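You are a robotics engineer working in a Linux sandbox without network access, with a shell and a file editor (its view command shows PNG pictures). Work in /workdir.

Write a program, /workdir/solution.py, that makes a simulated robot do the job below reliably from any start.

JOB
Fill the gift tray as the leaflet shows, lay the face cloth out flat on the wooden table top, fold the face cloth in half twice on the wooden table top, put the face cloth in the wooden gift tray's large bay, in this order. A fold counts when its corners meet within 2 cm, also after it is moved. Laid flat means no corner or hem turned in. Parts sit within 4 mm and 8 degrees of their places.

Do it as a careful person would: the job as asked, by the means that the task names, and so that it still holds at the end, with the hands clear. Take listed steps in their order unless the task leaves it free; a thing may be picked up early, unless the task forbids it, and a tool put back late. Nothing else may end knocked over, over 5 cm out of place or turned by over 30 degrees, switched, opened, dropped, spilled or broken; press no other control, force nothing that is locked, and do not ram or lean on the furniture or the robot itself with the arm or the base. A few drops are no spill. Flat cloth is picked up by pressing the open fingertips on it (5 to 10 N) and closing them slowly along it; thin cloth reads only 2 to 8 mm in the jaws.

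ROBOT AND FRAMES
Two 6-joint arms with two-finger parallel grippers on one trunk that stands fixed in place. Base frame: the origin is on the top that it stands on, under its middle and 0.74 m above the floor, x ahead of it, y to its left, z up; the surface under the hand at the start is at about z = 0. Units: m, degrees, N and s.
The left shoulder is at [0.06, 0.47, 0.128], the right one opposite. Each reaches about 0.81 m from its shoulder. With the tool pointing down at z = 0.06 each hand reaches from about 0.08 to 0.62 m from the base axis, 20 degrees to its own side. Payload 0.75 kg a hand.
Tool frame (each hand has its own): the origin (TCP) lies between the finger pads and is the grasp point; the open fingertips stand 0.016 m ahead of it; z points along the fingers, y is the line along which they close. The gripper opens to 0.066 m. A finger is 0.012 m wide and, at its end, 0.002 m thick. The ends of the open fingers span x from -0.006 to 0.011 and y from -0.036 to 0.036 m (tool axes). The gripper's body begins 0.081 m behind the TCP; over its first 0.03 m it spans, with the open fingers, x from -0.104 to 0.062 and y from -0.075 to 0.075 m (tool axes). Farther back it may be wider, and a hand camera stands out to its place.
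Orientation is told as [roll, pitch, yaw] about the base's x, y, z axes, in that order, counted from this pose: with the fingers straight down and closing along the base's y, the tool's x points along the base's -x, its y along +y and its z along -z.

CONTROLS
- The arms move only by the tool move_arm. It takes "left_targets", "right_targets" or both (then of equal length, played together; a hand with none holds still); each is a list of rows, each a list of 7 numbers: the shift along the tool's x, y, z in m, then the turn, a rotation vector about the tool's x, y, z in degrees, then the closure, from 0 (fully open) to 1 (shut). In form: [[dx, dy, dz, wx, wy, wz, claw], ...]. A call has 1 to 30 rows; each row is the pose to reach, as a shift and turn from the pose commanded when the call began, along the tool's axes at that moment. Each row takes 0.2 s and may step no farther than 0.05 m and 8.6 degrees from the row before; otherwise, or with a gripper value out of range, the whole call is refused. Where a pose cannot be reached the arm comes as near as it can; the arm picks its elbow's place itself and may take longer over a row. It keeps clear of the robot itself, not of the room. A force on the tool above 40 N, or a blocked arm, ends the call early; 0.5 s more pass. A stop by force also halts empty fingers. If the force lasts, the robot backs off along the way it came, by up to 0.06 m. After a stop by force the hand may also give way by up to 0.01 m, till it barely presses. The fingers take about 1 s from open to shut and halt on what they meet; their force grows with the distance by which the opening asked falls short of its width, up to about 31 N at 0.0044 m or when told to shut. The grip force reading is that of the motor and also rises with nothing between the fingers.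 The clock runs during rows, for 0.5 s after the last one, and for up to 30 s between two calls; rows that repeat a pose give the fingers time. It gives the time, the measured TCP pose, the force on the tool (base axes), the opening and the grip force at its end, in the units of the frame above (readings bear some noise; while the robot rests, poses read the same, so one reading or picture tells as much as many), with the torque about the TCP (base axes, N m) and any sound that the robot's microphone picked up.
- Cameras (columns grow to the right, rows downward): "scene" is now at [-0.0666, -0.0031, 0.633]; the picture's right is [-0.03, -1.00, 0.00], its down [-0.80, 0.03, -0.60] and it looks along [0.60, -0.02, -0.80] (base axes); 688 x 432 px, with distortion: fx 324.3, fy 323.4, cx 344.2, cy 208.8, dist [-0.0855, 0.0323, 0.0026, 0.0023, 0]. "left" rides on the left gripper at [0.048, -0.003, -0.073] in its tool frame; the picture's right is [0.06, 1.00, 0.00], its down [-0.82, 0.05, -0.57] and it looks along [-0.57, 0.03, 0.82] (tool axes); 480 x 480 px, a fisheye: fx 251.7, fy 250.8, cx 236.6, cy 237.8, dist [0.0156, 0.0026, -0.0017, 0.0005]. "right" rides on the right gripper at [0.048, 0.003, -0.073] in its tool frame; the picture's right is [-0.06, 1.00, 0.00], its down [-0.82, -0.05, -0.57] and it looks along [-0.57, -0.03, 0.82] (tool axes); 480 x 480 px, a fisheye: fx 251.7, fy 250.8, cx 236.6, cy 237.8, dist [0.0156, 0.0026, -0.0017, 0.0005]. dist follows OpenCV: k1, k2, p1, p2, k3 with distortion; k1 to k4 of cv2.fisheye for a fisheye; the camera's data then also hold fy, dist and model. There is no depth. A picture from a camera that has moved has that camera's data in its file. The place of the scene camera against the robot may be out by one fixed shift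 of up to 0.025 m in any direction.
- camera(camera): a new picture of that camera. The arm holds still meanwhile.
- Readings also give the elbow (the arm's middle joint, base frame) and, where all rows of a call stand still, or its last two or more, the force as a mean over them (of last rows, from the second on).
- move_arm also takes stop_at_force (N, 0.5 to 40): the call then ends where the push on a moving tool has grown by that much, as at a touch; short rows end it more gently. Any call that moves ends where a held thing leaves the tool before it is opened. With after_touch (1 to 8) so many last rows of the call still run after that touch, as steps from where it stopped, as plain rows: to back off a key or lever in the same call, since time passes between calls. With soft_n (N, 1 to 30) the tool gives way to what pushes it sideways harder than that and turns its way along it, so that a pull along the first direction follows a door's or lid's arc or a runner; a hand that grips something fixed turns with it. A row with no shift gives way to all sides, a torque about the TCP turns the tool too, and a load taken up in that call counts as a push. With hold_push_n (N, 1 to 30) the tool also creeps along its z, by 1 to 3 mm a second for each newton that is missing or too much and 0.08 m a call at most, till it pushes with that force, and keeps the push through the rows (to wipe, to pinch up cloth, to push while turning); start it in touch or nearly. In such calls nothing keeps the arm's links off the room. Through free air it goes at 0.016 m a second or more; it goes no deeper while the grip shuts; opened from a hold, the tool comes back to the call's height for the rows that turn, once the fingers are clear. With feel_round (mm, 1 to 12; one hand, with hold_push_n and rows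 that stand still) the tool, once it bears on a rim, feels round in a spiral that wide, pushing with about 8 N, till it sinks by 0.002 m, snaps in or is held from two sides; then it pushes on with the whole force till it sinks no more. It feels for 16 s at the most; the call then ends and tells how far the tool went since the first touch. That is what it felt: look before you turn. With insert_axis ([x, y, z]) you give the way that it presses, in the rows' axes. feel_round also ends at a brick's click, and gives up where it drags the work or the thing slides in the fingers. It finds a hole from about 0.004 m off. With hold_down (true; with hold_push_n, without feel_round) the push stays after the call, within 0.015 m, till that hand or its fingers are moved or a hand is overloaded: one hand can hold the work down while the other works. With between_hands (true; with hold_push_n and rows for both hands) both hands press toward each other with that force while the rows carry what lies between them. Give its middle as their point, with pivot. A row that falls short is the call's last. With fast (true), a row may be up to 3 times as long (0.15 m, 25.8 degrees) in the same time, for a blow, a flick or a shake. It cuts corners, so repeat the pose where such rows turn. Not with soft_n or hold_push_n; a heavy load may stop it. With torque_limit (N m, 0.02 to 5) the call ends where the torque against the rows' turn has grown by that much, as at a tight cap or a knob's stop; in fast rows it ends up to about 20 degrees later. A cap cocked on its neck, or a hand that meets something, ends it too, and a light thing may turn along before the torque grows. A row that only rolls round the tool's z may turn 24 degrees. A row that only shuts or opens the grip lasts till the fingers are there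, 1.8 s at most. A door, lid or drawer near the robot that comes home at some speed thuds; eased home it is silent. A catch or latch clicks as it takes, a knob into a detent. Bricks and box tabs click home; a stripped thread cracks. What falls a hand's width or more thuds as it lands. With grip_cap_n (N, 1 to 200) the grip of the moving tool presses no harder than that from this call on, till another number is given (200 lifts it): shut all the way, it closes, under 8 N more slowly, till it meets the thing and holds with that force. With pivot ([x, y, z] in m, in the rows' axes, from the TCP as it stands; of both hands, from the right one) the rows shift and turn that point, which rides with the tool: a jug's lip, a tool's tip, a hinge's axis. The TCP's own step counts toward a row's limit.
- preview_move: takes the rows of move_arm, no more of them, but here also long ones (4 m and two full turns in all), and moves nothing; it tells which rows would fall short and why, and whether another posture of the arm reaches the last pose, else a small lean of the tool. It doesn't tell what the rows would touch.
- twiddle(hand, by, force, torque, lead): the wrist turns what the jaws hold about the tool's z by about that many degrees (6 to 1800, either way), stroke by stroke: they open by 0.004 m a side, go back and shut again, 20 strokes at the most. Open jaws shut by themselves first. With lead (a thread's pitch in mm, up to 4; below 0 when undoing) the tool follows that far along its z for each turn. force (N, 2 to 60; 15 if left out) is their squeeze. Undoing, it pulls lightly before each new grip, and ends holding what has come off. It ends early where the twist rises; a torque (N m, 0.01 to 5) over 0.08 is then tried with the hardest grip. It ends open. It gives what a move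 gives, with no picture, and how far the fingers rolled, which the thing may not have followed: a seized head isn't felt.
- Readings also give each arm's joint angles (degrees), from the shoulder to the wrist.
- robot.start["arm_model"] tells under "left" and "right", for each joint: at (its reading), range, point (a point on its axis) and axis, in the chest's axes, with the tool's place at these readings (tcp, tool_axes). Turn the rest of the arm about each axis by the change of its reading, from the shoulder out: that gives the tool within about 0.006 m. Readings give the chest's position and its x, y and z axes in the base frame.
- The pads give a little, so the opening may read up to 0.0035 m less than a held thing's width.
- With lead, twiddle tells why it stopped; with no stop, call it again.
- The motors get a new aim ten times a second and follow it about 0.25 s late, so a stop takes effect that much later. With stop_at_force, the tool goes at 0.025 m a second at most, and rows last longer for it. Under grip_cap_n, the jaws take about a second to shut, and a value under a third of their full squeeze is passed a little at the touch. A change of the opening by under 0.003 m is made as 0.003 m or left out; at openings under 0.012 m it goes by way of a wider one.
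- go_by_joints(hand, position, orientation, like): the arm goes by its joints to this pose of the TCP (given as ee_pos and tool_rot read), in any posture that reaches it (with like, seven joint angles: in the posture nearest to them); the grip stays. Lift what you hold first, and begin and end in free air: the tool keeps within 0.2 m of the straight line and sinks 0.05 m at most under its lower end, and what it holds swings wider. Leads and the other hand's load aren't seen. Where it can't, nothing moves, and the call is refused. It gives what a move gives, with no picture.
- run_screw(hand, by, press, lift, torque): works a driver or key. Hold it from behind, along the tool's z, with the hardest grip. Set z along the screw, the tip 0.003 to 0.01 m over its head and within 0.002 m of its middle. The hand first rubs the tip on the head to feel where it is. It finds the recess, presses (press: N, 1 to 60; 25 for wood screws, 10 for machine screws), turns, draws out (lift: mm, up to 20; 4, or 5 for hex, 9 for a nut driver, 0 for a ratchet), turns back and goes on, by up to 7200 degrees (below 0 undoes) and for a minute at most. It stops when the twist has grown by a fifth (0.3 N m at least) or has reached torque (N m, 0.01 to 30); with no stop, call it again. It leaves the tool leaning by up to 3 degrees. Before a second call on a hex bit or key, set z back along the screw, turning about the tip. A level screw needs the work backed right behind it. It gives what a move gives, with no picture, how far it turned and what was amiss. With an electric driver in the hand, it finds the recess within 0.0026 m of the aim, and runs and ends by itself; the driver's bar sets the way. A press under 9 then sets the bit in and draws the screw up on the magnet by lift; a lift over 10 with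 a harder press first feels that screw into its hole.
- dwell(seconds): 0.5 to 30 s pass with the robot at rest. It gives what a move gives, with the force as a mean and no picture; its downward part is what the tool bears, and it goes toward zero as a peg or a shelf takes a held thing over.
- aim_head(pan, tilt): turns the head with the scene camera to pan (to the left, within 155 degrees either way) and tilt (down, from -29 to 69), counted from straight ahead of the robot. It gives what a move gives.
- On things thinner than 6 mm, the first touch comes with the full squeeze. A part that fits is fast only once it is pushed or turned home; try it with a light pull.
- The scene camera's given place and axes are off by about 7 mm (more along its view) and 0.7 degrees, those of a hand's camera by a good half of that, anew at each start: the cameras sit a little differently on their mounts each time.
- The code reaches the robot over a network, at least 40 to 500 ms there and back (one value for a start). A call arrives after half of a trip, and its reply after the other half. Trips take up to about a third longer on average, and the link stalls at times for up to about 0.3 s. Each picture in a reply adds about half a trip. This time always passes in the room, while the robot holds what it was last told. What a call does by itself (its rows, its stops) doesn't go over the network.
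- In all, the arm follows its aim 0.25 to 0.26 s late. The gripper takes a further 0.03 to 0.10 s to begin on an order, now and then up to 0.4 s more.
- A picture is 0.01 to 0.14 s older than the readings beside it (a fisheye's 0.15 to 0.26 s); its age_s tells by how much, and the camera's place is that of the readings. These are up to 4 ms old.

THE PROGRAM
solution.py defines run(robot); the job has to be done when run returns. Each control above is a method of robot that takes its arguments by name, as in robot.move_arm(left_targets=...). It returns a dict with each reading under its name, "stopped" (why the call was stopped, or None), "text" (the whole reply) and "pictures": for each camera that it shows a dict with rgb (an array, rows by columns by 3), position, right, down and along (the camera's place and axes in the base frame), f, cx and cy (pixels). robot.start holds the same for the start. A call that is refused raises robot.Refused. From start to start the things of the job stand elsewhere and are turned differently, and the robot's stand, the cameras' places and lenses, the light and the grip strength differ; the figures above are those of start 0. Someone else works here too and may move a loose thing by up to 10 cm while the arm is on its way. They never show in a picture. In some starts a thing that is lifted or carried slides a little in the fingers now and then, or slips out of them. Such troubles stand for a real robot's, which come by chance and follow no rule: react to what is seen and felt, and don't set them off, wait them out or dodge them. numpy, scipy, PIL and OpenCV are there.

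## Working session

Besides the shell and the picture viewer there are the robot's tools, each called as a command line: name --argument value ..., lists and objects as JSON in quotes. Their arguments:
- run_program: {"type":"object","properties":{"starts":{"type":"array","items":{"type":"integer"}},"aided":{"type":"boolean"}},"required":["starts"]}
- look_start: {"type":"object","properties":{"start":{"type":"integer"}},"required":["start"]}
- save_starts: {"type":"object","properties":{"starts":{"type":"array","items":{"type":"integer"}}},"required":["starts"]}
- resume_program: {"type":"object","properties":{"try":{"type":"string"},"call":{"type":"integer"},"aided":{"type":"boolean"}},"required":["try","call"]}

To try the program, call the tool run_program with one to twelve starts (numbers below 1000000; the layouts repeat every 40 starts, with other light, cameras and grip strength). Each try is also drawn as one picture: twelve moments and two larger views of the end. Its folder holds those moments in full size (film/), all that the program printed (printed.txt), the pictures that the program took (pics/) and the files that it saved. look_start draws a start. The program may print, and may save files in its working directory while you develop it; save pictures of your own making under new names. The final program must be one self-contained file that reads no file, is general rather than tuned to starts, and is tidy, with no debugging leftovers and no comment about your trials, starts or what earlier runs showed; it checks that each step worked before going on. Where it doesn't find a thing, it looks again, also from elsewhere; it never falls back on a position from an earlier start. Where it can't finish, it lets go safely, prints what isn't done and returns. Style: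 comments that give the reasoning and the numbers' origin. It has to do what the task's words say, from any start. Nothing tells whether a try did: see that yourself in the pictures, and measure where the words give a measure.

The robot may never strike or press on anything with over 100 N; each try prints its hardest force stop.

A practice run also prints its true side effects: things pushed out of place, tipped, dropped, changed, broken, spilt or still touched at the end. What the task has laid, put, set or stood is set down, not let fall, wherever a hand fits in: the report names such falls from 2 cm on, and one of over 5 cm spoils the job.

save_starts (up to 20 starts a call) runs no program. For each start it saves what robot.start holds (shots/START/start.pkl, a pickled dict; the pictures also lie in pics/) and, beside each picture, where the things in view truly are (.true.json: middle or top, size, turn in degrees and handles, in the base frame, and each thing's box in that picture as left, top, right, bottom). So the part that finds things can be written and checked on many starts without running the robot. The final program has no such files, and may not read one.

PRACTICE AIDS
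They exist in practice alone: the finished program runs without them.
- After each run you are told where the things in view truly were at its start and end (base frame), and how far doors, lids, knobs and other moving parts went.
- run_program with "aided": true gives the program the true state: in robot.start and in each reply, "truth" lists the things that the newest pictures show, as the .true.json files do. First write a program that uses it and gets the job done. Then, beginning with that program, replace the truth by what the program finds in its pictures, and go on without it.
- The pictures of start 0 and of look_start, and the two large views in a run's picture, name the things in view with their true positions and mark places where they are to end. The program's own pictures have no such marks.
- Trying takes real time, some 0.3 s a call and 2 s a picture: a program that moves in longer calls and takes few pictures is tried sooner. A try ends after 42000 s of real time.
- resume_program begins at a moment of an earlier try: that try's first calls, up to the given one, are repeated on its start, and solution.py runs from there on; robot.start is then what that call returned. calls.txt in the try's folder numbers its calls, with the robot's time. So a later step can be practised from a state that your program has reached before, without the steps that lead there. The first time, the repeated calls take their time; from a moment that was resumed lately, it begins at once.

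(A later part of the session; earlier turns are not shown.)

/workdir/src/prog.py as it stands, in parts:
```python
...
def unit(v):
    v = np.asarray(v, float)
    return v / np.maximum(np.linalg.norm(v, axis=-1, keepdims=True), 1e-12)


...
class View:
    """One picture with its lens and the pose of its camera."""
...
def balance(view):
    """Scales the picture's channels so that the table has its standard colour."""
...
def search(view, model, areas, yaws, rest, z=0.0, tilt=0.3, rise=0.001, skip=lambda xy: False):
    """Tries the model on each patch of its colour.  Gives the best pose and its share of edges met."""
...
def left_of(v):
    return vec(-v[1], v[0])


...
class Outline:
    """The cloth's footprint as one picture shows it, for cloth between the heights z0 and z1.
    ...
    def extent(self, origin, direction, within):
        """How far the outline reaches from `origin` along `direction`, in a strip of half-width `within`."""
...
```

run_program --starts '[1,5,8,10,14,17,22,28,31,35]' --aided true

```text
start 1: the program ran to its end; ended at 228 s after 157 calls; force stops 0; side effects: none; picture: runs/064_start1/film.png
truly, at the start (base frame, m): wooden gift tray middle [0.316, 0.44, 0.018], turned -90.0 degrees; slatted soap dish middle [0.486, 0.535, 0.024], turned -90.0 degrees; blossom bath soap middle [0.5, 0.456, 0.021], turned 0.0 degrees; hand balm tin middle [0.52, 0.246, 0.017], turned -67.0 degrees; face cloth middle [0.419, -0.371, 0.007], its own corners [[0.399, -0.419, 0.008], [0.55, -0.534, 0.024], [0.338, -0.333, 0.008], [0.325, -0.194, 0.003]], 62% lying open; wooden table top top [0.346, 0.12, 0.0], turned -90.0 degrees; wooden gift tray's large bay top [0.316, 0.487, 0.006], turned -90.0 degrees; gift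 board middle [0.486, 0.45, 0.004], turned -90.0 degrees; bath gift leaflet middle [0.636, 0.55, 0.133], turned -90.0 degrees
truly, at the end (base frame, m): wooden gift tray middle [0.316, 0.44, 0.018], turned -90.0 degrees; slatted soap dish middle [0.486, 0.535, 0.024], turned -90.0 degrees; blossom bath soap middle [0.5, 0.456, 0.021], turned 0.0 degrees; hand balm tin middle [0.52, 0.246, 0.017], turned -67.0 degrees; face cloth middle [0.302, 0.493, 0.02], its own corners [[0.259, 0.566, 0.031], [0.252, 0.571, 0.028], [0.247, 0.581, 0.031], [0.231, 0.573, 0.009]], 28% lying open; wooden table top top [0.346, 0.12, 0.0], turned -90.0 degrees; wooden gift tray's large bay top [0.316, 0.487, 0.006], turned -90.0 degrees; microwave door middle [0.346, -0.804, 0.311], turned to 0.0 degrees (shut 0.0, open 100.0); gift board middle [0.486, 0.45, 0.004], turned -90.0 degrees; bath gift leaflet middle [0.636, 0.55, 0.133], turned -90.0 degrees; top left sink unit drawer middle [0.375, -0.891, 0.047], slid to 0.0 (shut 0.0, open 0.475)
truly, parts that move: microwave door turns from 0 (shut) to 100 (open) degrees: 0 at the start, 0 to 0 on the way, 0 at the end; top left sink unit drawer slides from 0 (shut) to 475 (open) mm: 0 at the start, 0 to 0 on the way, 0 at the end

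start 5: the program ran to its end; ended at 260 s after 157 calls; force stops 0; side effects: none; picture: runs/064_start5/film.png
truly, at the start (base frame, m): wooden gift tray middle [0.316, 0.44, 0.018], turned -90.0 degrees; slatted soap dish middle [0.486, 0.535, 0.024], turned -90.0 degrees; blossom bath soap middle [0.486, 0.445, 0.021], turned -90.0 degrees; hand balm tin middle [0.468, 0.321, 0.025], turned -104.0 degrees; face cloth middle [0.432, -0.371, 0.007], its own corners [[0.433, -0.423, 0.008], [0.616, -0.472, 0.024], [0.344, -0.367, 0.008], [0.277, -0.244, 0.003]], 62% lying open; wooden table top top [0.346, 0.12, 0.0], turned -90.0 degrees; wooden gift tray's large bay top [0.316, 0.487, 0.006], turned -90.0 degrees; gift board middle [0.486, 0.45, 0.004], turned -90.0 degrees; microwave door middle [0.346, -0.804, 0.311], turned to 0.0 degrees (shut 0.0, open 100.0); bath gift leaflet middle [0.648, 0.547, 0.133], turned -89.0 degrees; top left sink unit drawer middle [0.375, -0.891, 0.047], slid to 0.0 (shut 0.0, open 0.475)
truly, at the end (base frame, m): wooden gift tray middle [0.316, 0.44, 0.018], turned -90.0 degrees; slatted soap dish middle [0.486, 0.535, 0.024], turned -90.0 degrees; blossom bath soap middle [0.486, 0.445, 0.021], turned -90.0 degrees; hand balm tin middle [0.468, 0.321, 0.025], turned -104.0 degrees; face cloth middle [0.302, 0.492, 0.018], its own corners [[0.24, 0.564, 0.03], [0.251, 0.577, 0.021], [0.234, 0.572, 0.02], [0.229, 0.566, 0.009]], 28% lying open; wooden table top top [0.346, 0.12, 0.0], turned -90.0 degrees; wooden gift tray's large bay top [0.316, 0.487, 0.006], turned -90.0 degrees; microwave door middle [0.346, -0.804, 0.311], turned to 0.0 degrees (shut 0.0, open 100.0); gift board middle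 [0.486, 0.45, 0.004], turned -90.0 degrees; bath gift leaflet middle [0.648, 0.547, 0.133], turned -89.0 degrees; top left sink unit drawer middle [0.375, -0.891, 0.047], slid to 0.0 (shut 0.0, open 0.475)
truly, parts that move: microwave door turns from 0 (shut) to 100 (open) degrees: 0 at the start, 0 to 0 on the way, 0 at the end; top left sink unit drawer slides from 0 (shut) to 475 (open) mm: 0 at the start, 0 to 0 on the way, 0 at the end

start 8: the program ran to its end; ended at 290 s after 171 calls; force stops 0; side effects: none; picture: runs/064_start8/film.png
truly, at the start (base frame, m): wooden gift tray middle [0.316, 0.39, 0.018], turned -90.0 degrees; slatted soap dish middle [0.486, 0.485, 0.024], turned -90.0 degrees; blossom bath soap middle [0.486, 0.395, 0.021], turned -90.0 degrees; hand balm tin middle [0.469, 0.248, 0.021], turned 28.0 degrees; face cloth middle [0.39, -0.416, 0.007], its own corners [[0.381, -0.468, 0.008], [0.551, -0.55, 0.024], [0.304, -0.395, 0.008], [0.262, -0.261, 0.003]], 62% lying open; wooden table top top [0.346, 0.07, 0.0], turned -90.0 degrees; wooden gift tray's large bay top [0.316, 0.437, 0.006], turned -90.0 degrees; gift board middle [0.486, 0.4, 0.004], turned -90.0 degrees; bath gift leaflet middle [0.636, 0.5, 0.133], turned -90.0 degrees
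truly, at the end (base frame, m): wooden gift tray middle [0.316, 0.39, 0.018], turned -90.0 degrees; slatted soap dish middle [0.486, 0.485, 0.024], turned -90.0 degrees; blossom bath soap middle [0.486, 0.395, 0.021], turned -90.0 degrees; hand balm tin middle [0.469, 0.248, 0.021], turned 28.0 degrees; face cloth middle [0.306, 0.445, 0.019], its own corners [[0.266, 0.522, 0.029], [0.253, 0.531, 0.027], [0.247, 0.531, 0.022], [0.244, 0.523, 0.01]], 28% lying open; wooden table top top [0.346, 0.07, 0.0], turned -90.0 degrees; wooden gift tray's large bay top [0.316, 0.437, 0.006], turned -90.0 degrees; microwave door middle [0.346, -0.854, 0.311], turned to 0.0 degrees (shut 0.0, open 100.0); gift board middle [0.486, 0.4, 0.004], turned -90.0 degrees; bath gift leaflet middle [0.636, 0.5, 0.133], turned -90.0 degrees
truly, parts that move: microwave door turns from 0 (shut) to 100 (open) degrees: 0 at the start, 0 to 0 on the way, 0 at the end; microwave turntable turns from 0 (shut) to 90 (open) degrees: 0 at the start, 0 to 0 on the way, 0 at the end

start 10: the program ran to its end; ended at 161 s after 133 calls; force stops 0; side effects: none; picture: runs/064_start10/film.png
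truly, at the start (base frame, m): wooden gift tray middle [0.316, 0.44, 0.018], turned -90.0 degrees; slatted soap dish middle [0.486, 0.535, 0.024], turned -90.0 degrees; blossom bath soap middle [0.486, 0.445, 0.021], turned -90.0 degrees; hand balm tin middle [0.461, 0.324, 0.025], turned 180.0 degrees; face cloth middle [0.413, -0.368, 0.007], its own corners [[0.394, -0.416, 0.008], [0.544, -0.531, 0.024], [0.332, -0.331, 0.008], [0.318, -0.191, 0.003]], 62% lying open; wooden table top top [0.346, 0.12, 0.0], turned -90.0 degrees; wooden gift tray's large bay top [0.316, 0.487, 0.006], turned -90.0 degrees; gift board middle [0.486, 0.45, 0.004], turned -90.0 degrees; bath gift leaflet middle [0.636, 0.55, 0.133], turned -90.0 degrees
truly, at the end (base frame, m): wooden gift tray middle [0.316, 0.44, 0.018], turned -90.0 degrees; slatted soap dish middle [0.486, 0.535, 0.024], turned -90.0 degrees; blossom bath soap middle [0.486, 0.445, 0.021], turned -90.0 degrees; hand balm tin middle [0.461, 0.324, 0.025], turned 180.0 degrees; face cloth middle [0.279, -0.065, 0.003], its own corners [[0.11, -0.199, 0.004], [0.393, -0.237, 0.003], [0.445, 0.06, 0.003], [0.148, 0.084, 0.003]], 100% lying open; wooden table top top [0.346, 0.12, 0.0], turned -90.0 degrees; wooden gift tray's large bay top [0.316, 0.487, 0.006], turned -90.0 degrees; microwave door middle [0.346, -0.804, 0.311], turned to 0.0 degrees (shut 0.0, open 100.0); microwave turntable middle [0.511, -0.812, 0.219], turned to 0.0 degrees (shut 0.0, open 90.0); gift board middle [0.486, 0.45, 0.004], turned -90.0 degrees; bath gift leaflet middle [0.636, 0.55, 0.133], turned -90.0 degrees
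truly, parts that move: microwave door turns from 0 (shut) to 100 (open) degrees: 0 at the start, 0 to 0 on the way, 0 at the end; top left sink unit drawer slides from 0 (shut) to 475 (open) mm: 0 at the start, 0 to 0 on the way, 0 at the end; microwave turntable turns from 0 (shut) to 90 (open) degrees: 0 at the start, 0 to 0 on the way, 0 at the end

start 14: the program crashed; ended at 0 s after 0 calls; force stops 0; side effects: none; picture: runs/064_start14/film.png
truly, at the start (base frame, m): wooden gift tray middle [0.316, 0.44, 0.018], turned -90.0 degrees; slatted soap dish middle [0.486, 0.535, 0.024], turned -90.0 degrees; blossom bath soap middle [0.486, 0.445, 0.021], turned -90.0 degrees; hand balm tin middle [0.577, 0.254, 0.017], turned 152.0 degrees; face cloth middle [0.401, -0.354, 0.007], its own corners [[0.41, -0.405, 0.008], [0.598, -0.423, 0.024], [0.312, -0.364, 0.008], [0.227, -0.253, 0.003]], 62% lying open; wooden table top top [0.346, 0.12, 0.0], turned -90.0 degrees; wooden gift tray's large bay top [0.316, 0.487, 0.006], turned -90.0 degrees; gift board middle [0.486, 0.45, 0.004], turned -90.0 degrees
truly, at the end (base frame, m): wooden gift tray middle [0.316, 0.44, 0.018], turned -90.0 degrees; slatted soap dish middle [0.486, 0.535, 0.024], turned -90.0 degrees; blossom bath soap middle [0.486, 0.445, 0.021], turned -90.0 degrees; hand balm tin middle [0.577, 0.254, 0.017], turned 152.0 degrees; face cloth middle [0.401, -0.354, 0.007], its own corners [[0.41, -0.405, 0.008], [0.598, -0.423, 0.024], [0.312, -0.364, 0.008], [0.227, -0.253, 0.003]], 62% lying open; wooden table top top [0.346, 0.12, 0.0], turned -90.0 degrees; wooden gift tray's large bay top [0.316, 0.487, 0.006], turned -90.0 degrees; gift board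 middle [0.486, 0.45, 0.004], turned -90.0 degrees
Traceback (most recent call last):
  File "solution.py", line 4, in run
    body=Body(Spy(robot)); tray=calibrate(body); checkpoint('cal',body,tray)
                                ~~~~~~~~~^^^^^^
  File "/workdir/src/prog.py", line 825, in calibrate
    park(body, left, right)
    ~~~~^^^^^^^^^^^^^^^^^^^
  File "/workdir/src/prog.py", line 748, in park
    if goals and body.move(goals):
                 ~~~~~~~~~^^^^^^^
  File "/workdir/src/prog.py", line 637, in move
    plans = {arm: list(zip(arm.commands([T for T, _ in path[1:]]), path[1:])) for arm, path in paths.items()}
                           ~~~~~~~~~~~~^^^^^^^^^^^^^^^^^^^^^^^^^^
  File "/workdir/src/prog.py", line 587, in commands
    raise Trouble('the %s hand cannot reach %s' % (self.side, T[:3, 3].round(2)))
prog.Trouble: the right hand cannot reach [ 0.35 -0.03  0.21]

start 17: the program ran to its end; ended at 211 s after 151 calls; force stops 0; side effects: none; picture: runs/064_start17/film.png
truly, at the start (base frame, m): wooden gift tray middle [0.311, 0.456, 0.018], turned -89.0 degrees; slatted soap dish middle [0.486, 0.535, 0.024], turned -90.0 degrees; blossom bath soap middle [0.486, 0.445, 0.021], turned -90.0 degrees; hand balm tin middle [0.412, 0.204, 0.017], turned 132.0 degrees; face cloth middle [0.391, -0.387, 0.007], its own corners [[0.381, -0.438, 0.008], [0.549, -0.524, 0.024], [0.305, -0.365, 0.008], [0.266, -0.23, 0.003]], 62% lying open; wooden table top top [0.346, 0.12, 0.0], turned -90.0 degrees; wooden gift tray's large bay top [0.31, 0.503, 0.006], turned -89.0 degrees; gift board middle [0.486, 0.45, 0.004], turned -90.0 degrees; microwave door middle [0.346, -0.804, 0.311], turned to 0.0 degrees (shut 0.0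, open 100.0); bath gift leaflet middle [0.636, 0.55, 0.133], turned -90.0 degrees; top left sink unit drawer middle [0.375, -0.891, 0.047], slid to 0.0 (shut 0.0, open 0.475)
truly, at the end (base frame, m): wooden gift tray middle [0.311, 0.456, 0.018], turned -89.0 degrees; slatted soap dish middle [0.486, 0.535, 0.024], turned -90.0 degrees; blossom bath soap middle [0.486, 0.445, 0.021], turned -90.0 degrees; hand balm tin middle [0.412, 0.204, 0.017], turned 132.0 degrees; face cloth middle [0.298, 0.51, 0.019], its own corners [[0.247, 0.59, 0.032], [0.237, 0.596, 0.03], [0.232, 0.59, 0.019], [0.233, 0.579, 0.009]], 27% lying open; wooden table top top [0.346, 0.12, 0.0], turned -90.0 degrees; wooden gift tray's large bay top [0.31, 0.503, 0.006], turned -89.0 degrees; microwave door middle [0.346, -0.804, 0.311], turned to 0.0 degrees (shut 0.0, open 100.0); gift board middle [0.486, 0.45, 0.004], turned -90.0 degrees; bath gift leaflet middle [0.636, 0.55, 0.133], turned -90.0 degrees; top left sink unit drawer middle [0.375, -0.891, 0.047], slid to 0.0 (shut 0.0, open 0.475)
truly, parts that move: microwave door turns from 0 (shut) to 100 (open) degrees: 0 at the start, 0 to 0 on the way, 0 at the end; top left sink unit drawer slides from 0 (shut) to 475 (open) mm: 0 at the start, 0 to 0 on the way, 0 at the end

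start 22: the program ran to its end; ended at 242 s after 149 calls; force stops 0; side effects: none; picture: runs/064_start22/film.png
truly, at the start (base frame, m): wooden gift tray middle [0.316, 0.44, 0.018], turned -90.0 degrees; slatted soap dish middle [0.478, 0.541, 0.024], turned 87.0 degrees; blossom bath soap middle [0.486, 0.445, 0.021], turned -90.0 degrees; hand balm tin middle [0.469, 0.3, 0.022], turned -19.0 degrees; face cloth middle [0.453, -0.351, 0.007], its own corners [[0.456, -0.403, 0.008], [0.641, -0.443, 0.024], [0.364, -0.351, 0.008], [0.292, -0.231, 0.003]], 62% lying open; wooden table top top [0.346, 0.12, 0.0], turned -90.0 degrees; wooden gift tray's large bay top [0.316, 0.487, 0.006], turned -90.0 degrees; gift board middle [0.486, 0.45, 0.004], turned -90.0 degrees; bath gift leaflet middle [0.636, 0.55, 0.133], turned -90.0 degrees
truly, at the end (base frame, m): wooden gift tray middle [0.316, 0.44, 0.018], turned -90.0 degrees; slatted soap dish middle [0.478, 0.541, 0.024], turned 87.0 degrees; blossom bath soap middle [0.486, 0.445, 0.021], turned -90.0 degrees; hand balm tin middle [0.469, 0.3, 0.022], turned -19.0 degrees; face cloth middle [0.305, 0.49, 0.019], its own corners [[0.251, 0.567, 0.031], [0.254, 0.574, 0.025], [0.249, 0.578, 0.017], [0.239, 0.567, 0.009]], 27% lying open; wooden table top top [0.346, 0.12, 0.0], turned -90.0 degrees; wooden gift tray's large bay top [0.316, 0.487, 0.006], turned -90.0 degrees; microwave door middle [0.346, -0.804, 0.311], turned to 0.0 degrees (shut 0.0, open 100.0); gift board middle [0.486, 0.45, 0.004], turned -90.0 degrees; bath gift leaflet middle [0.636, 0.55, 0.133], turned -90.0 degrees
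truly, parts that move: microwave door turns from 0 (shut) to 100 (open) degrees: 0 at the start, 0 to 0 on the way, 0 at the end; top left sink unit drawer slides from 0 (shut) to 475 (open) mm: 0 at the start, 0 to 0 on the way, 0 at the end

start 28: the program crashed; ended at 0 s after 0 calls; force stops 0; side effects: none; picture: runs/064_start28/film.png
truly, at the start (base frame, m): wooden gift tray middle [0.316, 0.44, 0.018], turned -90.0 degrees; slatted soap dish middle [0.486, 0.535, 0.024], turned -90.0 degrees; blossom bath soap middle [0.486, 0.445, 0.021], turned -90.0 degrees; hand balm tin middle [0.486, 0.36, 0.025], turned -90.0 degrees; face cloth middle [0.427, -0.33, 0.007], its own corners [[0.411, -0.379, 0.008], [0.569, -0.484, 0.024], [0.345, -0.298, 0.008], [0.321, -0.159, 0.003]], 62% lying open; wooden table top top [0.346, 0.12, 0.0], turned -90.0 degrees; wooden gift tray's large bay top [0.316, 0.487, 0.006], turned -90.0 degrees; gift board middle [0.486, 0.45, 0.004], turned -90.0 degrees
truly, at the end (base frame, m): wooden gift tray middle [0.316, 0.44, 0.018], turned -90.0 degrees; slatted soap dish middle [0.486, 0.535, 0.024], turned -90.0 degrees; blossom bath soap middle [0.486, 0.445, 0.021], turned -90.0 degrees; hand balm tin middle [0.486, 0.36, 0.025], turned -90.0 degrees; face cloth middle [0.427, -0.33, 0.007], its own corners [[0.411, -0.379, 0.008], [0.569, -0.484, 0.024], [0.345, -0.298, 0.008], [0.321, -0.159, 0.003]], 62% lying open; wooden table top top [0.346, 0.12, 0.0], turned -90.0 degrees; wooden gift tray's large bay top [0.316, 0.487, 0.006], turned -90.0 degrees; gift board middle [0.486, 0.45, 0.004], turned -90.0 degrees
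Traceback (most recent call last):
  File "solution.py", line 4, in run
    body=Body(Spy(robot)); tray=calibrate(body); checkpoint('cal',body,tray)
                                ~~~~~~~~~^^^^^^
  File "/workdir/src/prog.py", line 825, in calibrate
    park(body, left, right)
    ~~~~^^^^^^^^^^^^^^^^^^^
  File "/workdir/src/prog.py", line 748, in park
    if goals and body.move(goals):
                 ~~~~~~~~~^^^^^^^
  File "/workdir/src/prog.py", line 637, in move
    plans = {arm: list(zip(arm.commands([T for T, _ in path[1:]]), path[1:])) for arm, path in paths.items()}
                           ~~~~~~~~~~~~^^^^^^^^^^^^^^^^^^^^^^^^^^
  File "/workdir/src/prog.py", line 587, in commands
    raise Trouble('the %s hand cannot reach %s' % (self.side, T[:3, 3].round(2)))
prog.Trouble: the right hand cannot reach [ 0.35 -0.03  0.21]

start 31: the program ran to its end; ended at 251 s after 161 calls; force stops 0; side effects: none; picture: runs/064_start31/film.png
truly, at the start (base frame, m): wooden gift tray middle [0.31, 0.438, 0.018], turned -91.0 degrees; slatted soap dish middle [0.486, 0.535, 0.024], turned -90.0 degrees; blossom bath soap middle [0.485, 0.409, 0.021], turned 80.0 degrees; hand balm tin middle [0.467, 0.294, 0.021], turned -165.0 degrees; face cloth middle [0.471, -0.375, 0.007], its own corners [[0.458, -0.426, 0.008], [0.622, -0.521, 0.024], [0.387, -0.348, 0.008], [0.355, -0.211, 0.003]], 62% lying open; wooden table top top [0.346, 0.12, 0.0], turned -90.0 degrees; wooden gift tray's large bay top [0.311, 0.485, 0.006], turned -91.0 degrees; microwave door middle [0.346, -0.804, 0.311], turned to 0.0 degrees (shut 0.0, open 100.0); gift board middle [0.486, 0.45, 0.004], turned -90.0 degrees
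truly, at the end (base frame, m): wooden gift tray middle [0.31, 0.438, 0.018], turned -91.0 degrees; slatted soap dish middle [0.486, 0.535, 0.024], turned -90.0 degrees; blossom bath soap middle [0.485, 0.409, 0.021], turned 80.0 degrees; hand balm tin middle [0.467, 0.294, 0.021], turned -165.0 degrees; face cloth middle [0.3, 0.492, 0.019], its own corners [[0.236, 0.566, 0.031], [0.245, 0.577, 0.023], [0.238, 0.574, 0.015], [0.235, 0.565, 0.009]], 27% lying open; wooden table top top [0.346, 0.12, 0.0], turned -90.0 degrees; wooden gift tray's large bay top [0.311, 0.485, 0.006], turned -91.0 degrees; microwave door middle [0.346, -0.804, 0.311], turned to 0.0 degrees (shut 0.0, open 100.0); gift board middle [0.486, 0.45, 0.004], turned -90.0 degrees; bath gift leaflet middle [0.636, 0.55, 0.133], turned -90.0 degrees; top left sink unit drawer middle [0.375, -0.891, 0.047], slid to 0.0 (shut 0.0, open 0.475)
truly, parts that move: microwave door turns from 0 (shut) to 100 (open) degrees: 0 at the start, 0 to 0 on the way, 0 at the end; top left sink unit drawer slides from 0 (shut) to 475 (open) mm: 0 at the start, 0 to 0 on the way, 0 at the end

start 35: the program ran to its end; ended at 223 s after 158 calls; force stops 0; side effects: none; picture: runs/064_start35/film.png
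truly, at the start (base frame, m): wooden gift tray middle [0.311, 0.374, 0.018], turned 92.0 degrees; slatted soap dish middle [0.486, 0.535, 0.024], turned -90.0 degrees; blossom bath soap middle [0.486, 0.445, 0.021], turned -90.0 degrees; hand balm tin middle [0.475, 0.38, 0.025], turned 170.0 degrees; face cloth middle [0.414, -0.384, 0.007], its own corners [[0.399, -0.434, 0.008], [0.559, -0.535, 0.024], [0.33, -0.354, 0.008], [0.304, -0.216, 0.003]], 62% lying open; wooden table top top [0.346, 0.12, 0.0], turned -90.0 degrees; wooden gift tray's large bay top [0.313, 0.327, 0.006], turned 92.0 degrees; gift board middle [0.486, 0.45, 0.004], turned -90.0 degrees; bath gift leaflet middle [0.649, 0.556, 0.133], turned -89.0 degrees
truly, at the end (base frame, m): wooden gift tray middle [0.311, 0.374, 0.018], turned 92.0 degrees; slatted soap dish middle [0.486, 0.535, 0.024], turned -90.0 degrees; blossom bath soap middle [0.486, 0.445, 0.021], turned -90.0 degrees; hand balm tin middle [0.475, 0.38, 0.025], turned 170.0 degrees; face cloth middle [0.305, 0.335, 0.019], its own corners [[0.263, 0.416, 0.033], [0.262, 0.422, 0.03], [0.253, 0.425, 0.026], [0.246, 0.412, 0.012]], 27% lying open; wooden table top top [0.346, 0.12, 0.0], turned -90.0 degrees; wooden gift tray's large bay top [0.313, 0.327, 0.006], turned 92.0 degrees; microwave door middle [0.346, -0.804, 0.311], turned to 0.0 degrees (shut 0.0, open 100.0); gift board middle [0.486, 0.45, 0.004], turned -90.0 degrees; bath gift leaflet middle [0.649, 0.556, 0.133], turned -89.0 degrees; top left sink unit drawer middle [0.375, -0.891, 0.047], slid to 0.0 (shut 0.0, open 0.475)
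truly, parts that move: microwave door turns from 0 (shut) to 100 (open) degrees: 0 at the start, 0 to 0 on the way, 0 at the end; top left sink unit drawer slides from 0 (shut) to 475 (open) mm: 0 at the start, 0 to 0 on the way, 0 at the end
```

```bash
cd /workdir; for d in runs/064_*; do echo == $d; grep -E "REL (step[12]|stowed|end)|TROUBLE|GAVE" $d/log.txt | cut -c1-125 | sed 's/REL //; s/\], \[/|/g; s/, /,/g'; done
```

```text
== runs/064_start1
113 160.2 step1 [[-35,-296,0|-36,-284,14|-5,10,12]] [175.0 93.0 3.0] max 307 top 0.024 0.52
134 188.6 step2 [[6,-6,22|1,0,14|-5,11,6]] [173.0 83.0 3.0] max 20 top 0.04 0.28
153 222.7 stowed [[28,-7,22|21,-2,19|16,8,22]] [231.0 573.0 9.0] max 29 top 0.046 0.28
156 227.5 end [[28,-7,22|21,-2,19|16,8,22]] [231.0 573.0 9.0] max 29 top 0.046 0.28
== runs/064_start10
 82 116.9 TROUBLE the left hand cannot reach [0.44 0.05 0.12]
 88 122.5 TROUBLE the left hand cannot reach [0.44 0.05 0.12]
 94 127.7 TROUBLE the left hand cannot reach [0.44 0.05 0.12]
100 132.8 TROUBLE the left hand cannot reach [0.44 0.05 0.12]
106 138.0 TROUBLE the left hand cannot reach [0.44 0.05 0.12]
112 143.2 TROUBLE the left hand cannot reach [0.44 0.05 0.12]
118 148.3 TROUBLE the left hand cannot reach [0.44 0.05 0.12]
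124 153.5 TROUBLE the left hand cannot reach [0.44 0.05 0.12]
130 158.8 TROUBLE the left hand cannot reach [0.44 0.05 0.12]
132 161.1 GAVE UP the face cloth is not done
== runs/064_start14
== runs/064_start17
108 147.3 step1 [[4,-301,0|-9,-286,13|0,8,14]] [178.0 80.0 3.0] max 309 top 0.025 0.53
128 174.5 step2 [[14,12,19|9,21,9|-2,8,9]] [181.0 64.0 3.0] max 23 top 0.045 0.27
146 206.0 stowed [[14,11,23|4,17,21|-1,11,10]] [233.0 579.0 9.0] max 18 top 0.049 0.27
149 210.8 end [[14,11,23|4,17,21|-1,11,10]] [233.0 579.0 9.0] max 18 top 0.049 0.27
== runs/064_start22
112 170.0 step1 [[-14,-298,0|-16,-283,12|7,8,16]] [173.0 91.0 3.0] max 307 top 0.023 0.51
130 203.3 step2 [[15,-1,22|15,9,15|4,9,9]] [172.0 75.0 3.0] max 17 top 0.038 0.28
146 236.8 stowed [[12,0,22|15,7,16|10,11,8]] [239.0 567.0 9.0] max 17 top 0.043 0.27
149 242.0 end [[12,0,22|15,7,16|10,11,8]] [239.0 567.0 9.0] max 17 top 0.043 0.27
== runs/064_start28
== runs/064_start31
110 173.4 step1 [[10,-296,0|8,-283,15|1,11,15]] [167.0 77.0 3.0] max 307 top 0.024 0.51
135 208.0 step2 [[7,9,19|7,19,11|-1,11,4]] [170.0 55.0 3.0] max 20 top 0.04 0.28
155 245.2 stowed [[1,1,22|10,12,14|3,9,6]] [235.0 565.0 9.0] max 16 top 0.044 0.27
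158 250.7 end [[1,1,22|10,12,14|3,9,6]] [235.0 565.0 9.0] max 16 top 0.044 0.27
== runs/064_start35
 73 109.0 TROUBLE the face cloth was not held
110 154.4 step1 [[37,-298,0|35,-284,15|3,11,17]] [172.0 85.0 3.0] max 311 top 0.024 0.52
133 185.5 step2 [[14,4,20|11,12,12|0,11,8]] [176.0 67.0 3.0] max 16 top 0.04 0.28
153 218.2 stowed [[17,4,21|16,10,18|7,13,14]] [246.0 412.0 12.0] max 19 top 0.047 0.27
156 223.0 end [[17,4,21|16,10,18|7,13,14]] [246.0 412.0 12.0] max 19 top 0.047 0.27
== runs/064_start5
113 179.5 step1 [[-3,-300,0|6,-291,17|4,6,15]] [180.0 89.0 3.0] max 306 top 0.023 0.51
134 216.8 step2 [[12,0,22|21,15,11|3,6,12]] [176.0 66.0 3.0] max 26 top 0.038 0.27
154 254.3 stowed [[11,-2,21|22,11,12|5,6,11]] [229.0 566.0 9.0] max 25 top 0.043 0.28
157 259.6 end [[11,-2,21|22,11,12|5,6,11]] [229.0 566.0 9.0] max 25 top 0.043 0.28
== runs/064_start8
 48  77.3 TROUBLE the face cloth was not held
126 210.7 step1 [[0,-302,-1|-10,-285,18|3,5,13]] [179.0 88.0 4.0] max 307 top 0.025 0.51
147 244.7 step2 [[15,-8,19|7,3,15|0,6,7]] [179.0 77.0 4.0] max 21 top 0.043 0.28
167 283.6 stowed [[22,-1,19|9,8,17|3,8,12]] [244.0 523.0 10.0] max 22 top 0.044 0.28
170 289.5 end [[22,-1,19|9,8,17|3,8,12]] [244.0 523.0 10.0] max 22 top 0.044 0.28grep: runs/064_start14/log.txt: No such file or directory
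grep: runs/064_start28/log.txt: No such file or directory
```

```bash
cd /workdir; for d in runs/064_start{1,17,22,31,35,5,8}; do echo == $d; sed -n '/REL step1/,/REL step2/p' $d/log.txt | grep -E "REL|end |landed|pinched|fold2|rectangle" | cut -c1-150| sed 's/REL //; s/\], \[/|/g; s/, /,/g'; done
```

```text
== runs/064_start1
113 160.2 step1 [[-35,-296,0|-36,-284,14|-5,10,12]] [175.0 93.0 3.0] max 307 top 0.024 0.52
116 164.3   end [214.5 -195.3]
119 168.6 landed right [0.7 -0.5 4.0] [0.9,0.7,9.9]
120 172.2 pinched right w 0.0121 [216.7 -170.9 4.8] 11.9
124 176.1   end [243.8 85.1]
128 180.6 fold2 held [-1.7 -55.9] end [242.0 29.2] end err [-0.5 -1.8 -2.0]
129 180.6 laid2 [[-3,-70,23|-3,-28,45|-5,11,10]] [174.0 82.0 3.0] max 81 top 0.059 0.28
134 188.6   rectangle [147.0 144.1 153.5 144.3] stray [6.4 1.7 0.9 2.1] [174.3 89.3] 82
134 188.6 step2 [[6,-6,22|1,0,14|-5,11,6]] [173.0 83.0 3.0] max 20 top 0.04 0.28
== runs/064_start17
108 147.3 step1 [[4,-301,0|-9,-286,13|0,8,14]] [178.0 80.0 3.0] max 309 top 0.025 0.53
111 151.3   end [243.0 -207.2]
114 155.9 landed right [0.8 -0.5 4.5] [-2.9,-2.9,11.3]
116 159.9 pinched right w 0.0084 [244.5 -179.2 5.8] 12.7
120 163.8   end [247.4 71.3]
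121 165.8 fold2 held [3.2 -56.1] end [250.6 15.2] end err [-0.0 0.4 0.9]
122 165.8 laid2 [[21,-76,23|1,-59,36|-2,8,12]] [179.0 64.0 3.0] max 87 top 0.055 0.27
128 174.5   rectangle [153.3 145.3 140.6 151.0] stray [3.8 5.6 7.4 3.7] [185.4 81.0] 85
128 174.5 step2 [[14,12,19|9,21,9|-2,8,9]] [181.0 64.0 3.0] max 23 top 0.045 0.27
== runs/064_start22
112 170.0 step1 [[-14,-298,0|-16,-283,12|7,8,16]] [173.0 91.0 3.0] max 307 top 0.023 0.51
115 174.5   end [229.2 -195.2]
118 179.3 landed right [-0.0 -0.6 4.8] [0.8,-0.7,8.6]
119 187.4 pinched right w 0.0128 [229.3 -170.9 5.7] 12.5
123 192.3   end [247.2 80.8]
124 194.7 fold2 held [-0.8 -55.7] end [246.5 25.1] end err [-0.8 0.7 -0.3]
125 194.7 laid2 [[6,-64,31|7,-54,42|7,8,15]] [171.0 76.0 3.0] max 72 top 0.052 0.27
130 203.3   rectangle [145.7 138.8 154.6 142.8] stray [9.5 2.8 2.1 2.1] [175.3 81.1] 86
130 203.3 step2 [[15,-1,22|15,9,15|4,9,9]] [172.0 75.0 3.0] max 17 top 0.038 0.28
== runs/064_start31
110 173.4 step1 [[10,-296,0|8,-283,15|1,11,15]] [167.0 77.0 3.0] max 307 top 0.024 0.51
113 178.0   end [246.2 -200.5]
120 186.7 landed right [0.3 3.2 6.4] [-1.1,-1.4,10.0]
121 189.8 pinched right w 0.0082 [245.5 -174.0 5.4] 13.7
125 194.2   end [237.6 76.1]
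129 199.3 fold2 held [5.5 -59.2] end [243.1 16.9] end err [-0.7 1.6 -0.5]
130 199.3 laid2 [[12,-79,25|8,-65,34|1,11,12]] [167.0 62.0 3.0] max 91 top 0.047 0.26
135 208.0   rectangle [154.7 142.7 141.5 149.1] stray [3.2 7.0 2.4 0.7] [169.8 72.3] 90
135 208.0 step2 [[7,9,19|7,19,11|-1,11,4]] [170.0 55.0 3.0] max 20 top 0.04 0.28
== runs/064_start35
110 154.4 step1 [[37,-298,0|35,-284,15|3,11,17]] [172.0 85.0 3.0] max 311 top 0.024 0.52
113 158.6   end [277.7 -189.3]
118 165.1 landed right [1.8 2.8 6.7] [-0.3,0.4,8.3]
119 168.3 pinched right w 0.0144 [277.6 -164.8 5.6] 12.0
123 172.9   end [246.8 89.7]
127 177.3 fold2 held [12.4 -58.3] end [259.2 31.3] end err [-1.3 -0.9 -2.7]
128 177.3 laid2 [[21,-70,23|17,-59,44|2,11,15]] [174.0 69.0 3.0] max 83 top 0.05 0.27
133 185.5   rectangle [147.8 141.2 150.6 143.4] stray [11.2 4.0 2.0 1.3] [179.4 72.3] 95
133 185.5 step2 [[14,4,20|11,12,12|0,11,8]] [176.0 67.0 3.0] max 16 top 0.04 0.28
== runs/064_start5
113 179.5 step1 [[-3,-300,0|6,-291,17|4,6,15]] [180.0 89.0 3.0] max 306 top 0.023 0.51
116 184.2   end [246.1 -198.9]
119 189.2 landed right [0.4 -1.0 4.3] [-0.2,-0.8,9.0]
120 197.5 pinched right w 0.0132 [247.1 -175.4 5.3] 12.4
124 202.5   end [249.5 76.5]
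128 207.8 fold2 held [2.4 -56.6] end [252.0 19.9] end err [-0.5 -0.7 -2.1]
129 207.8 laid2 [[9,-68,23|15,-67,37|3,6,13]] [179.0 67.0 3.0] max 74 top 0.056 0.27
134 216.8   rectangle [151.9 146.2 150.3 146.9] stray [13.2 4.4 1.7 2.0] [174.9 73.3] 90
134 216.8 step2 [[12,0,22|21,15,11|3,6,12]] [176.0 66.0 3.0] max 26 top 0.038 0.27
== runs/064_start8
126 210.7 step1 [[0,-302,-1|-10,-285,18|3,5,13]] [179.0 88.0 4.0] max 307 top 0.025 0.51
129 215.7   end [240.7 -206.9]
132 221.0 landed right [0.5 0.7 5.3] [1.3,-0.5,9.5]
133 224.2 pinched right w 0.0136 [242.2 -183.2 4.5] 12.0
137 229.5   end [252.0 72.3]
141 235.3 fold2 held [1.5 -57.0] end [253.5 15.3] end err [0.3 -0.1 0.0]
142 235.3 laid2 [[14,-75,23|4,-69,40|2,5,12]] [179.0 76.0 3.0] max 81 top 0.057 0.28
147 244.7   rectangle [148.1 142.4 154.5 144.2] stray [7.7 1.6 1.1 1.8] [185.5 73.5] 84
147 244.7 step2 [[15,-8,19|7,3,15|0,6,7]] [179.0 77.0 4.0] max 21 top 0.043 0.28
```

```bash
cd /workdir; python3 tmp/pp.py 4 330 064_start1:113,129,134 064_start17:108,122,128 064_start22:112,125,130 064_start5:113,129,134 >/dev/null; python3 - <<'E'
import cv2,numpy as np
im=cv2.imread('/workdir/tmp/m.png'); print(im.shape)
E
python3 tmp/pp.py 6 300 064_start1:113,129,134 064_start17:108,122,128 064_start22:112,125,130 064_start5:113,129,134 064_start31:110,130,135 064_start8:126,142,147
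```

```text
(990, 1320, 3)
```

View /workdir/tmp/m.png

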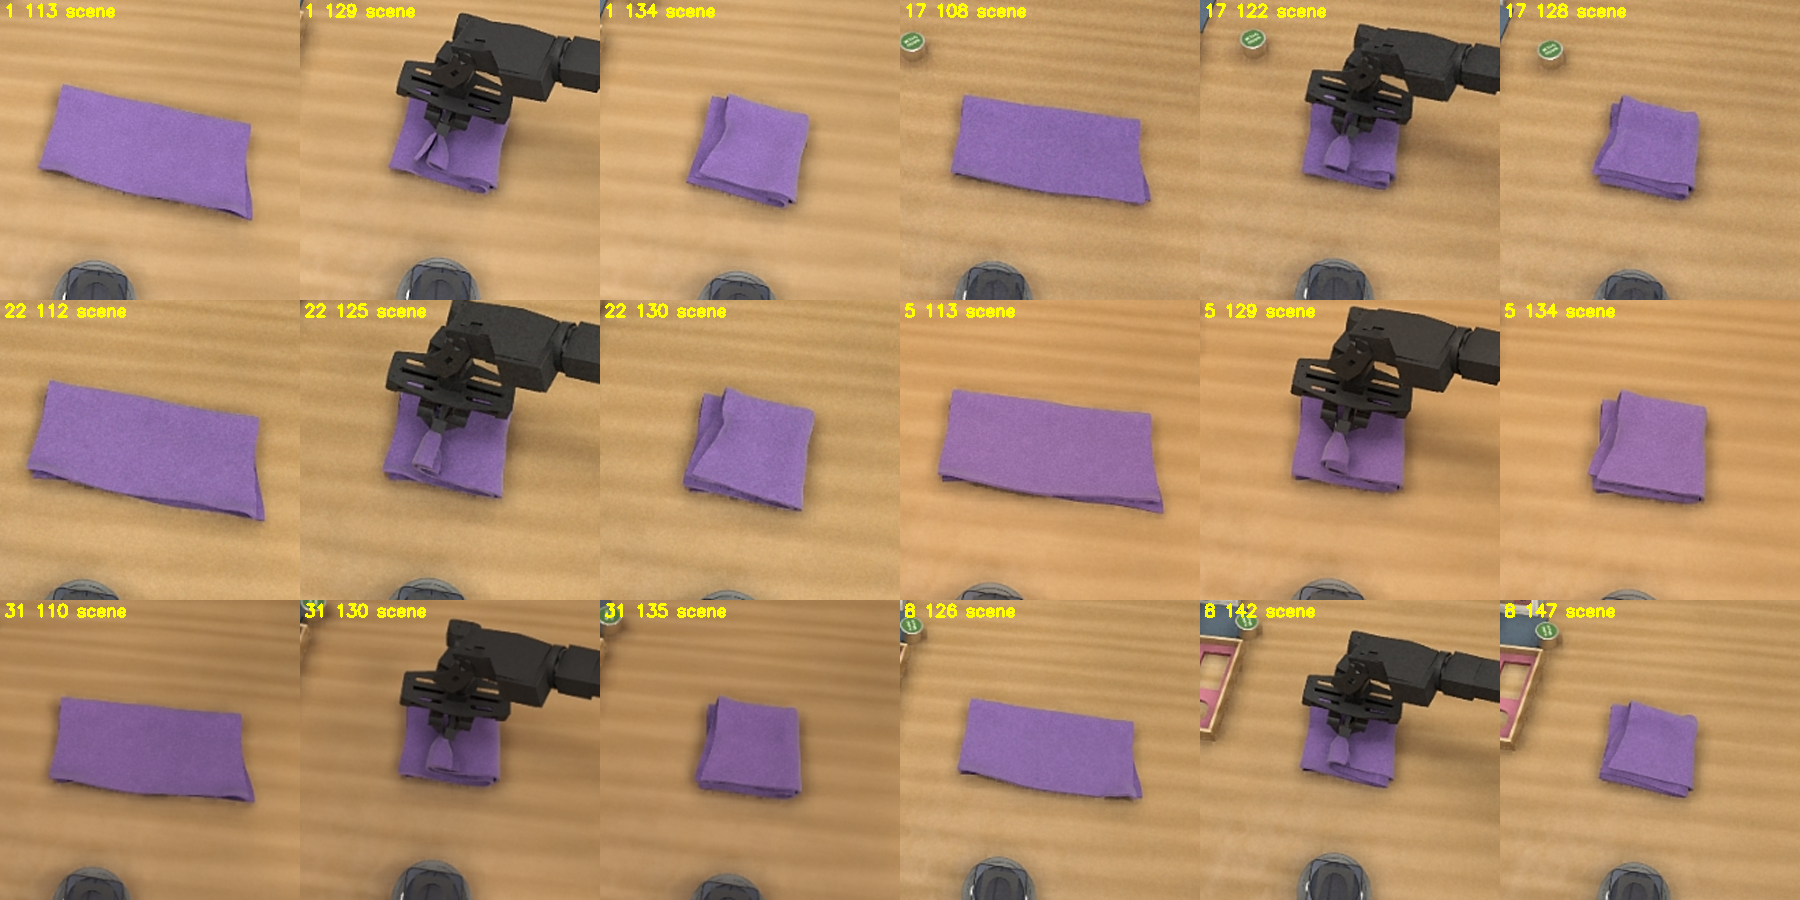

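```bash
cd /workdir; cat > tmp/fs.py <<'E'
import sys,re,glob,numpy as np,ast
# fs.py run... : fold statistics in the cloth's own frame
def rel(l):
    m=re.search(r'REL (\w+) (\[\[.*?\]\]) \[(.*?)\]',l); c3=np.array([float(x) for x in m[3].split()]); return np.vstack([np.array(ast.literal_eval(m[2]))+c3,c3])
def f(v): return '('+','.join('%3.0f'%x for x in v)+')'
A={k:[] for k in ('f1L','f1R','e2','c1','st','end')}
for run in sys.argv[1:]:
  for d in sorted(glob.glob('/workdir/runs/%s*/log.txt'%run)):
    L=open(d).read().split('\n'); R={}; W={}; stage=None; N={}
    for l in L:
        if ' REL ' in l:
            t=l.split(' REL ')[1].split()[0]; R[t]=rel(l)
            if t.startswith('step'): stage=t; W[t]=[]
        if ' pinched ' in l and ' w ' in l and stage: W[stage].append(float(l.split(' w ')[1].split()[0])*1000)
        if 'NOTE' in l and stage: N.setdefault(stage,[]).append(l.split('NOTE')[1].strip())
    o=d.split('/')[-2].replace('_start','/').ljust(8)
    if 'step1' in R:
        C=R['step1']; y=(C[3]-C[0])[:2]; y/=np.linalg.norm(y); M=np.array([[y[1],-y[0]],y])
        a,b=M@(C[2]-C[3])[:2],M@(C[1]-C[0])[:2]; A['f1L'].append(a); A['f1R'].append(b)
        o+=' F1 w%s L%s R%s'%(f(W.get('step0',[])),f(a),f(b))
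        if 'step0' in R and 'laid1' in R: o+=' drift%s'%f([(M@(C[k]-R['laid1'][k])[:2])[0] for k in (3,0)])
        if 'step2' in R:
            C=R['step2']; e=[M@(C[k]-C[3])[:2] for k in range(3)]; A['e2'].append(e[0]); A['c1'].append(e[1]); mx=lambda C:max(np.linalg.norm((p-q)[:2]) for p in C for q in C)
            o+=' | F2 w%s c0%s c1%s c2%s max %2.0f'%(f(W['step1']),*map(f,e),mx(C))
            if 'end' in R:
                E=R['end']; A['st'].append((E[0]-E[3])[:2]-e[0]); A['end'].append([mx(C),mx(E)]); o+=' | ST w%s d0%s d2%s max %2.0f'%(f(W['step2']),f((E[0]-E[3])[:2]-e[0]),f((E[2]-E[3])[:2]-e[2]),mx(E))
    print(o,' '.join('; '.join(v) for v in N.values()),' '.join(l.split('TROUBLE')[1][:40] for l in L if 'TROUBLE' in l)[:90])
print(' '.join('%s %s+-%s'%(k,f(np.mean(v,0)),f(np.std(v,0))) for k,v in A.items() if v))
E
python3 tmp/fs.py 038 064
```

```text
038/1    F1 w(  5,  5) L(  2,  7) R( 12,  9) drift(  0, -4) | F2 w( 10) c0( -7,  6) c1(  5, 18) c2( -1,  7) max 19   the face cloth's corner is not where it  the face cloth's corner is not where it  the fac
038/12   F1 w(  5,  5) L(  3,  8) R(  0, 16) drift( -2, -1) | F2 w( 10) c0(  2,  2) c1( -1, 10) c2(  0,  9) max 10 | ST w( 14) d0(-17, -3) d2(-10, -3) max 15  
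038/2    F1 w(  6,  5) L(  1, 10) R(-13, 18) drift(  2,  1) | F2 w(  8) c0( 15,  6) c1( -1, 14) c2( -1, 10) max 18 | ST w( 12) d0( -1, 11) d2( -8,  6) max 23  
038/20   F1 w(  5,  5) L(  4,  8) R( -3, 14) drift( -1, -3) | F2 w(  8) c0( 10,  4) c1(  5, 12) c2(  2,  8) max 13 | ST w( 14) d0(-27,  3) d2(-19, -1) max 20   the face cloth was not held
038/25   F1 w(  5,  5) L(  2,  4) R( -8, 12) drift( -2,  1) | F2 w( 13) c0(  5,-61) c1(  1, 16) c2( -1,  4) max 77 | ST w(  8) d0(-12, 51) d2(-10, -9) max 12  
038/3    F1 w(  5,  3) L(  3, 12) R(  2, 12) drift( -1,  0) | F2 w(  9) c0(  1,  6) c1(  5, 14) c2(  1, 13) max 15 | ST w( 15) d0(-10, -7) d2( -1,-13) max 21  
038/33   F1 w(  6,  5) L(  3, 12) R(  5, 15) drift( -4,  1) | F2 w( 12) c0(  0,  5) c1(  4, 13) c2(  1, 12) max 14 | ST w( 15) d0( -5, -9) d2( -3,-10) max  9  
038/36   F1 w(  5,  6) L(  4,  9) R( -2, 16) drift( -3,  1) | F2 w( 12) c0(  5, 10) c1(  2, 19) c2(  1,  9) max 19 | ST w( 13) d0(-16, -6) d2(-10, -3) max 12  
038/4    F1 w(  5,  5) L(  6,  2) R(  4,  8) drift( -1,  2) | F2 w( 12) c0(  1,-72) c1(  4, 10) c2(  2,  1) max 82 | ST w(  8) d0( 67, 35) d2(-138, 72) max 232  
038/7    F1 w(  5,  4) L(  1,  3) R( -8, 10) drift( -2, -5) | F2 w( 12) c0(  4,  5) c1(  1, 18) c2( -2,  3) max 18 | ST w( 11) d0(-30, 81) d2( -8, 86) max 91  
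064/1    F1 w(  5,  5) L( -6,  9) R( -2, 12) drift( -1, -4) | F2 w( 12) c0(  7, -5) c1(  1,  0) c2( -6, 10) max 20 | ST w( 17) d0( 21, -2) d2( 22, -2) max 29  
064/10     the left hand cannot reach [0.44 0.05 0  the left hand cannot reach [0.44 0.05 0  the lef
064/17   F1 w(  5,  5) L(  0,  8) R(-13, 15) drift( -1,  1) | F2 w(  8) c0( 14, 12) c1(  9, 21) c2( -2,  8) max 23 | ST w( 20) d0( -0, -1) d2(  1,  3) max 18  
064/22   F1 w(  5,  5) L(  7,  8) R( -3, 15) drift( -1,  4) | F2 w( 13) c0( 15, -0) c1( 15, 10) c2(  4,  9) max 17 | ST w( 17) d0( -3,  0) d2(  6,  2) max 17  
064/31   F1 w(  5,  9) L(  1, 11) R( -2, 13) drift( -2,  1) | F2 w(  8) c0(  7,  9) c1(  8, 19) c2( -1, 11) max 20 | ST w( 17) d0( -6, -8) d2(  4, -2) max 16  
064/35   F1 w(  5, 11) L(  4, 11) R( -0, 14) drift( -2,  1) | F2 w( 14) c0( 14,  2) c1( 12, 11) c2(  1, 11) max 16 | ST w( 20) d0(  3,  2) d2(  6,  2) max 19   the face cloth was not held
064/5    F1 w(  5,  5) L(  4,  6) R(  9,  9) drift(  1, -6) | F2 w( 13) c0( 12,  0) c1( 21, 15) c2(  3,  6) max 26 | ST w( 16) d0( -1, -2) d2(  2, -0) max 25  
064/8    F1 w(  6,  6) L(  3,  5) R(-10, 17) drift(  0,  1) | F2 w( 14) c0( 15, -8) c1(  7,  3) c2(  0,  6) max 21 | ST w( 19) d0(  7,  7) d2(  3,  2) max 22   the face cloth was not held
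f1L (  3,  8)+-(  3,  3) f1R ( -2, 13)+-(  7,  3) e2 (  7, -5)+-(  6, 23) c1 (  6, 13)+-(  6,  5) st ( -2, 10)+-( 22, 24) end ( 26, 36)+-( 21, 54)
```

```bash
cd /workdir; cat > tmp/cr.py <<'E'
import sys,glob,pickle,re,ast
sys.path.insert(0,'/workdir/src'); sys.dont_write_bytecode=True
import prog; from prog import *
prog.log=lambda *a:None
def recs(d):
    f=open(d+'/rec.pkl','rb'); R=[]
    while True:
        try: R.append(pickle.load(f))
        except EOFError: return R
def cloth(r): return [t for t in r['truth'] if t['name']=='face cloth'][0]
if __name__=='__main__':
  out=[]
  for d in sorted(glob.glob('/workdir/runs/038_*')+glob.glob('/workdir/runs/064_*')):
    if not glob.glob(d+'/cp_step1.pkl'): continue
    n,(body,f,c)=pickle.load(open(d+'/cp_step1.pkl','rb')); r=recs(d)[n][2]; v=View(r['pictures']['scene']); v.T=body.scene_pose; v=balance(v)
    o=Outline(v,0,0.012); C=np.array(cloth(r)['own_corners'])[:,:2]; y=unit(C[3]-C[0]); x=-left_of(y)
    dep=[o.extent(C[0]+0.02*y+0.07*x,x,0.012)+0.07,o.extent((C[0]+C[3])/2+0.07*x,x,0.012)+0.07,o.extent(C[3]-0.02*y+0.07*x,x,0.012)+0.07]
    n0,(b0,f0,c0)=pickle.load(open(d+'/cp_step0.pkl','rb')); F=np.array(cloth(recs(d)[n0][2])['own_corners'])[:,:2]
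    sides=[np.linalg.norm(F[i]-F[(i+1)%4]) for i in range(4)]; y0=unit(F[3]-F[0]); 
    row=[(C[1]-C[0])@x,(C[2]-C[3])@x,*dep,*sides,(F[1]-F[0])@y0,(F[2]-F[3])@y0]; out.append(row); print(d[-11:],(np.array(row)*1000).round().astype(int))
  print(np.corrcoef(np.array(out).T)[:2].round(2))
E
python3 tmp/cr.py
```

```text
/038_start1 [ 12   2 118 146 146 290 301 298 294  -3   4]
038_start12 [  0   3 103 142 142 292 302 300 298  -4   0]
/038_start2 [-13   1 115 143 146 298 302 296 291  -8   3]
038_start20 [ -3   4 105 145 144 295 301 299 295  -6   0]
038_start25 [ -8   2 116 143 147 289 302 298 291  -6   5]
/038_start3 [  2   3 120 147 146 295 302 295 295  -3   4]
038_start33 [  5   3 119 147 147 291 302 298 290  -9   3]
038_start36 [ -2   4 113 139 140 297 302 299 289  -3  10]
/038_start4 [  4   6 107 148 147 292 302 298 291  -4   7]
/038_start7 [ -8   1 142 145 148 297 301 300 296   6  12]
/064_start1 [ -2  -6 116 146 143 287 302 296 286  -6  10]
064_start17 [-13   0 115 142 144 293 300 298 297  -4  -1]
064_start22 [ -3   7 114 142 143 285 303 295 291  -7   4]
064_start31 [ -2   1 116 142 142 290 300 291 295   1   6]
064_start35 [  0   4 115 144 143 297 302 293 292   7  16]
/064_start5 [  9   4 116 139 139 288 301 300 296  -4   1]
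/064_start8 [-10   3  94 141 147 291 299 298 298  -7  -6]
[[ 1.    0.26  0.03  0.21 -0.27 -0.31  0.27  0.06 -0.09  0.04  0.14]
 [ 0.26  1.   -0.25 -0.13 -0.05  0.09  0.26  0.08  0.26  0.02 -0.1 ]]
```

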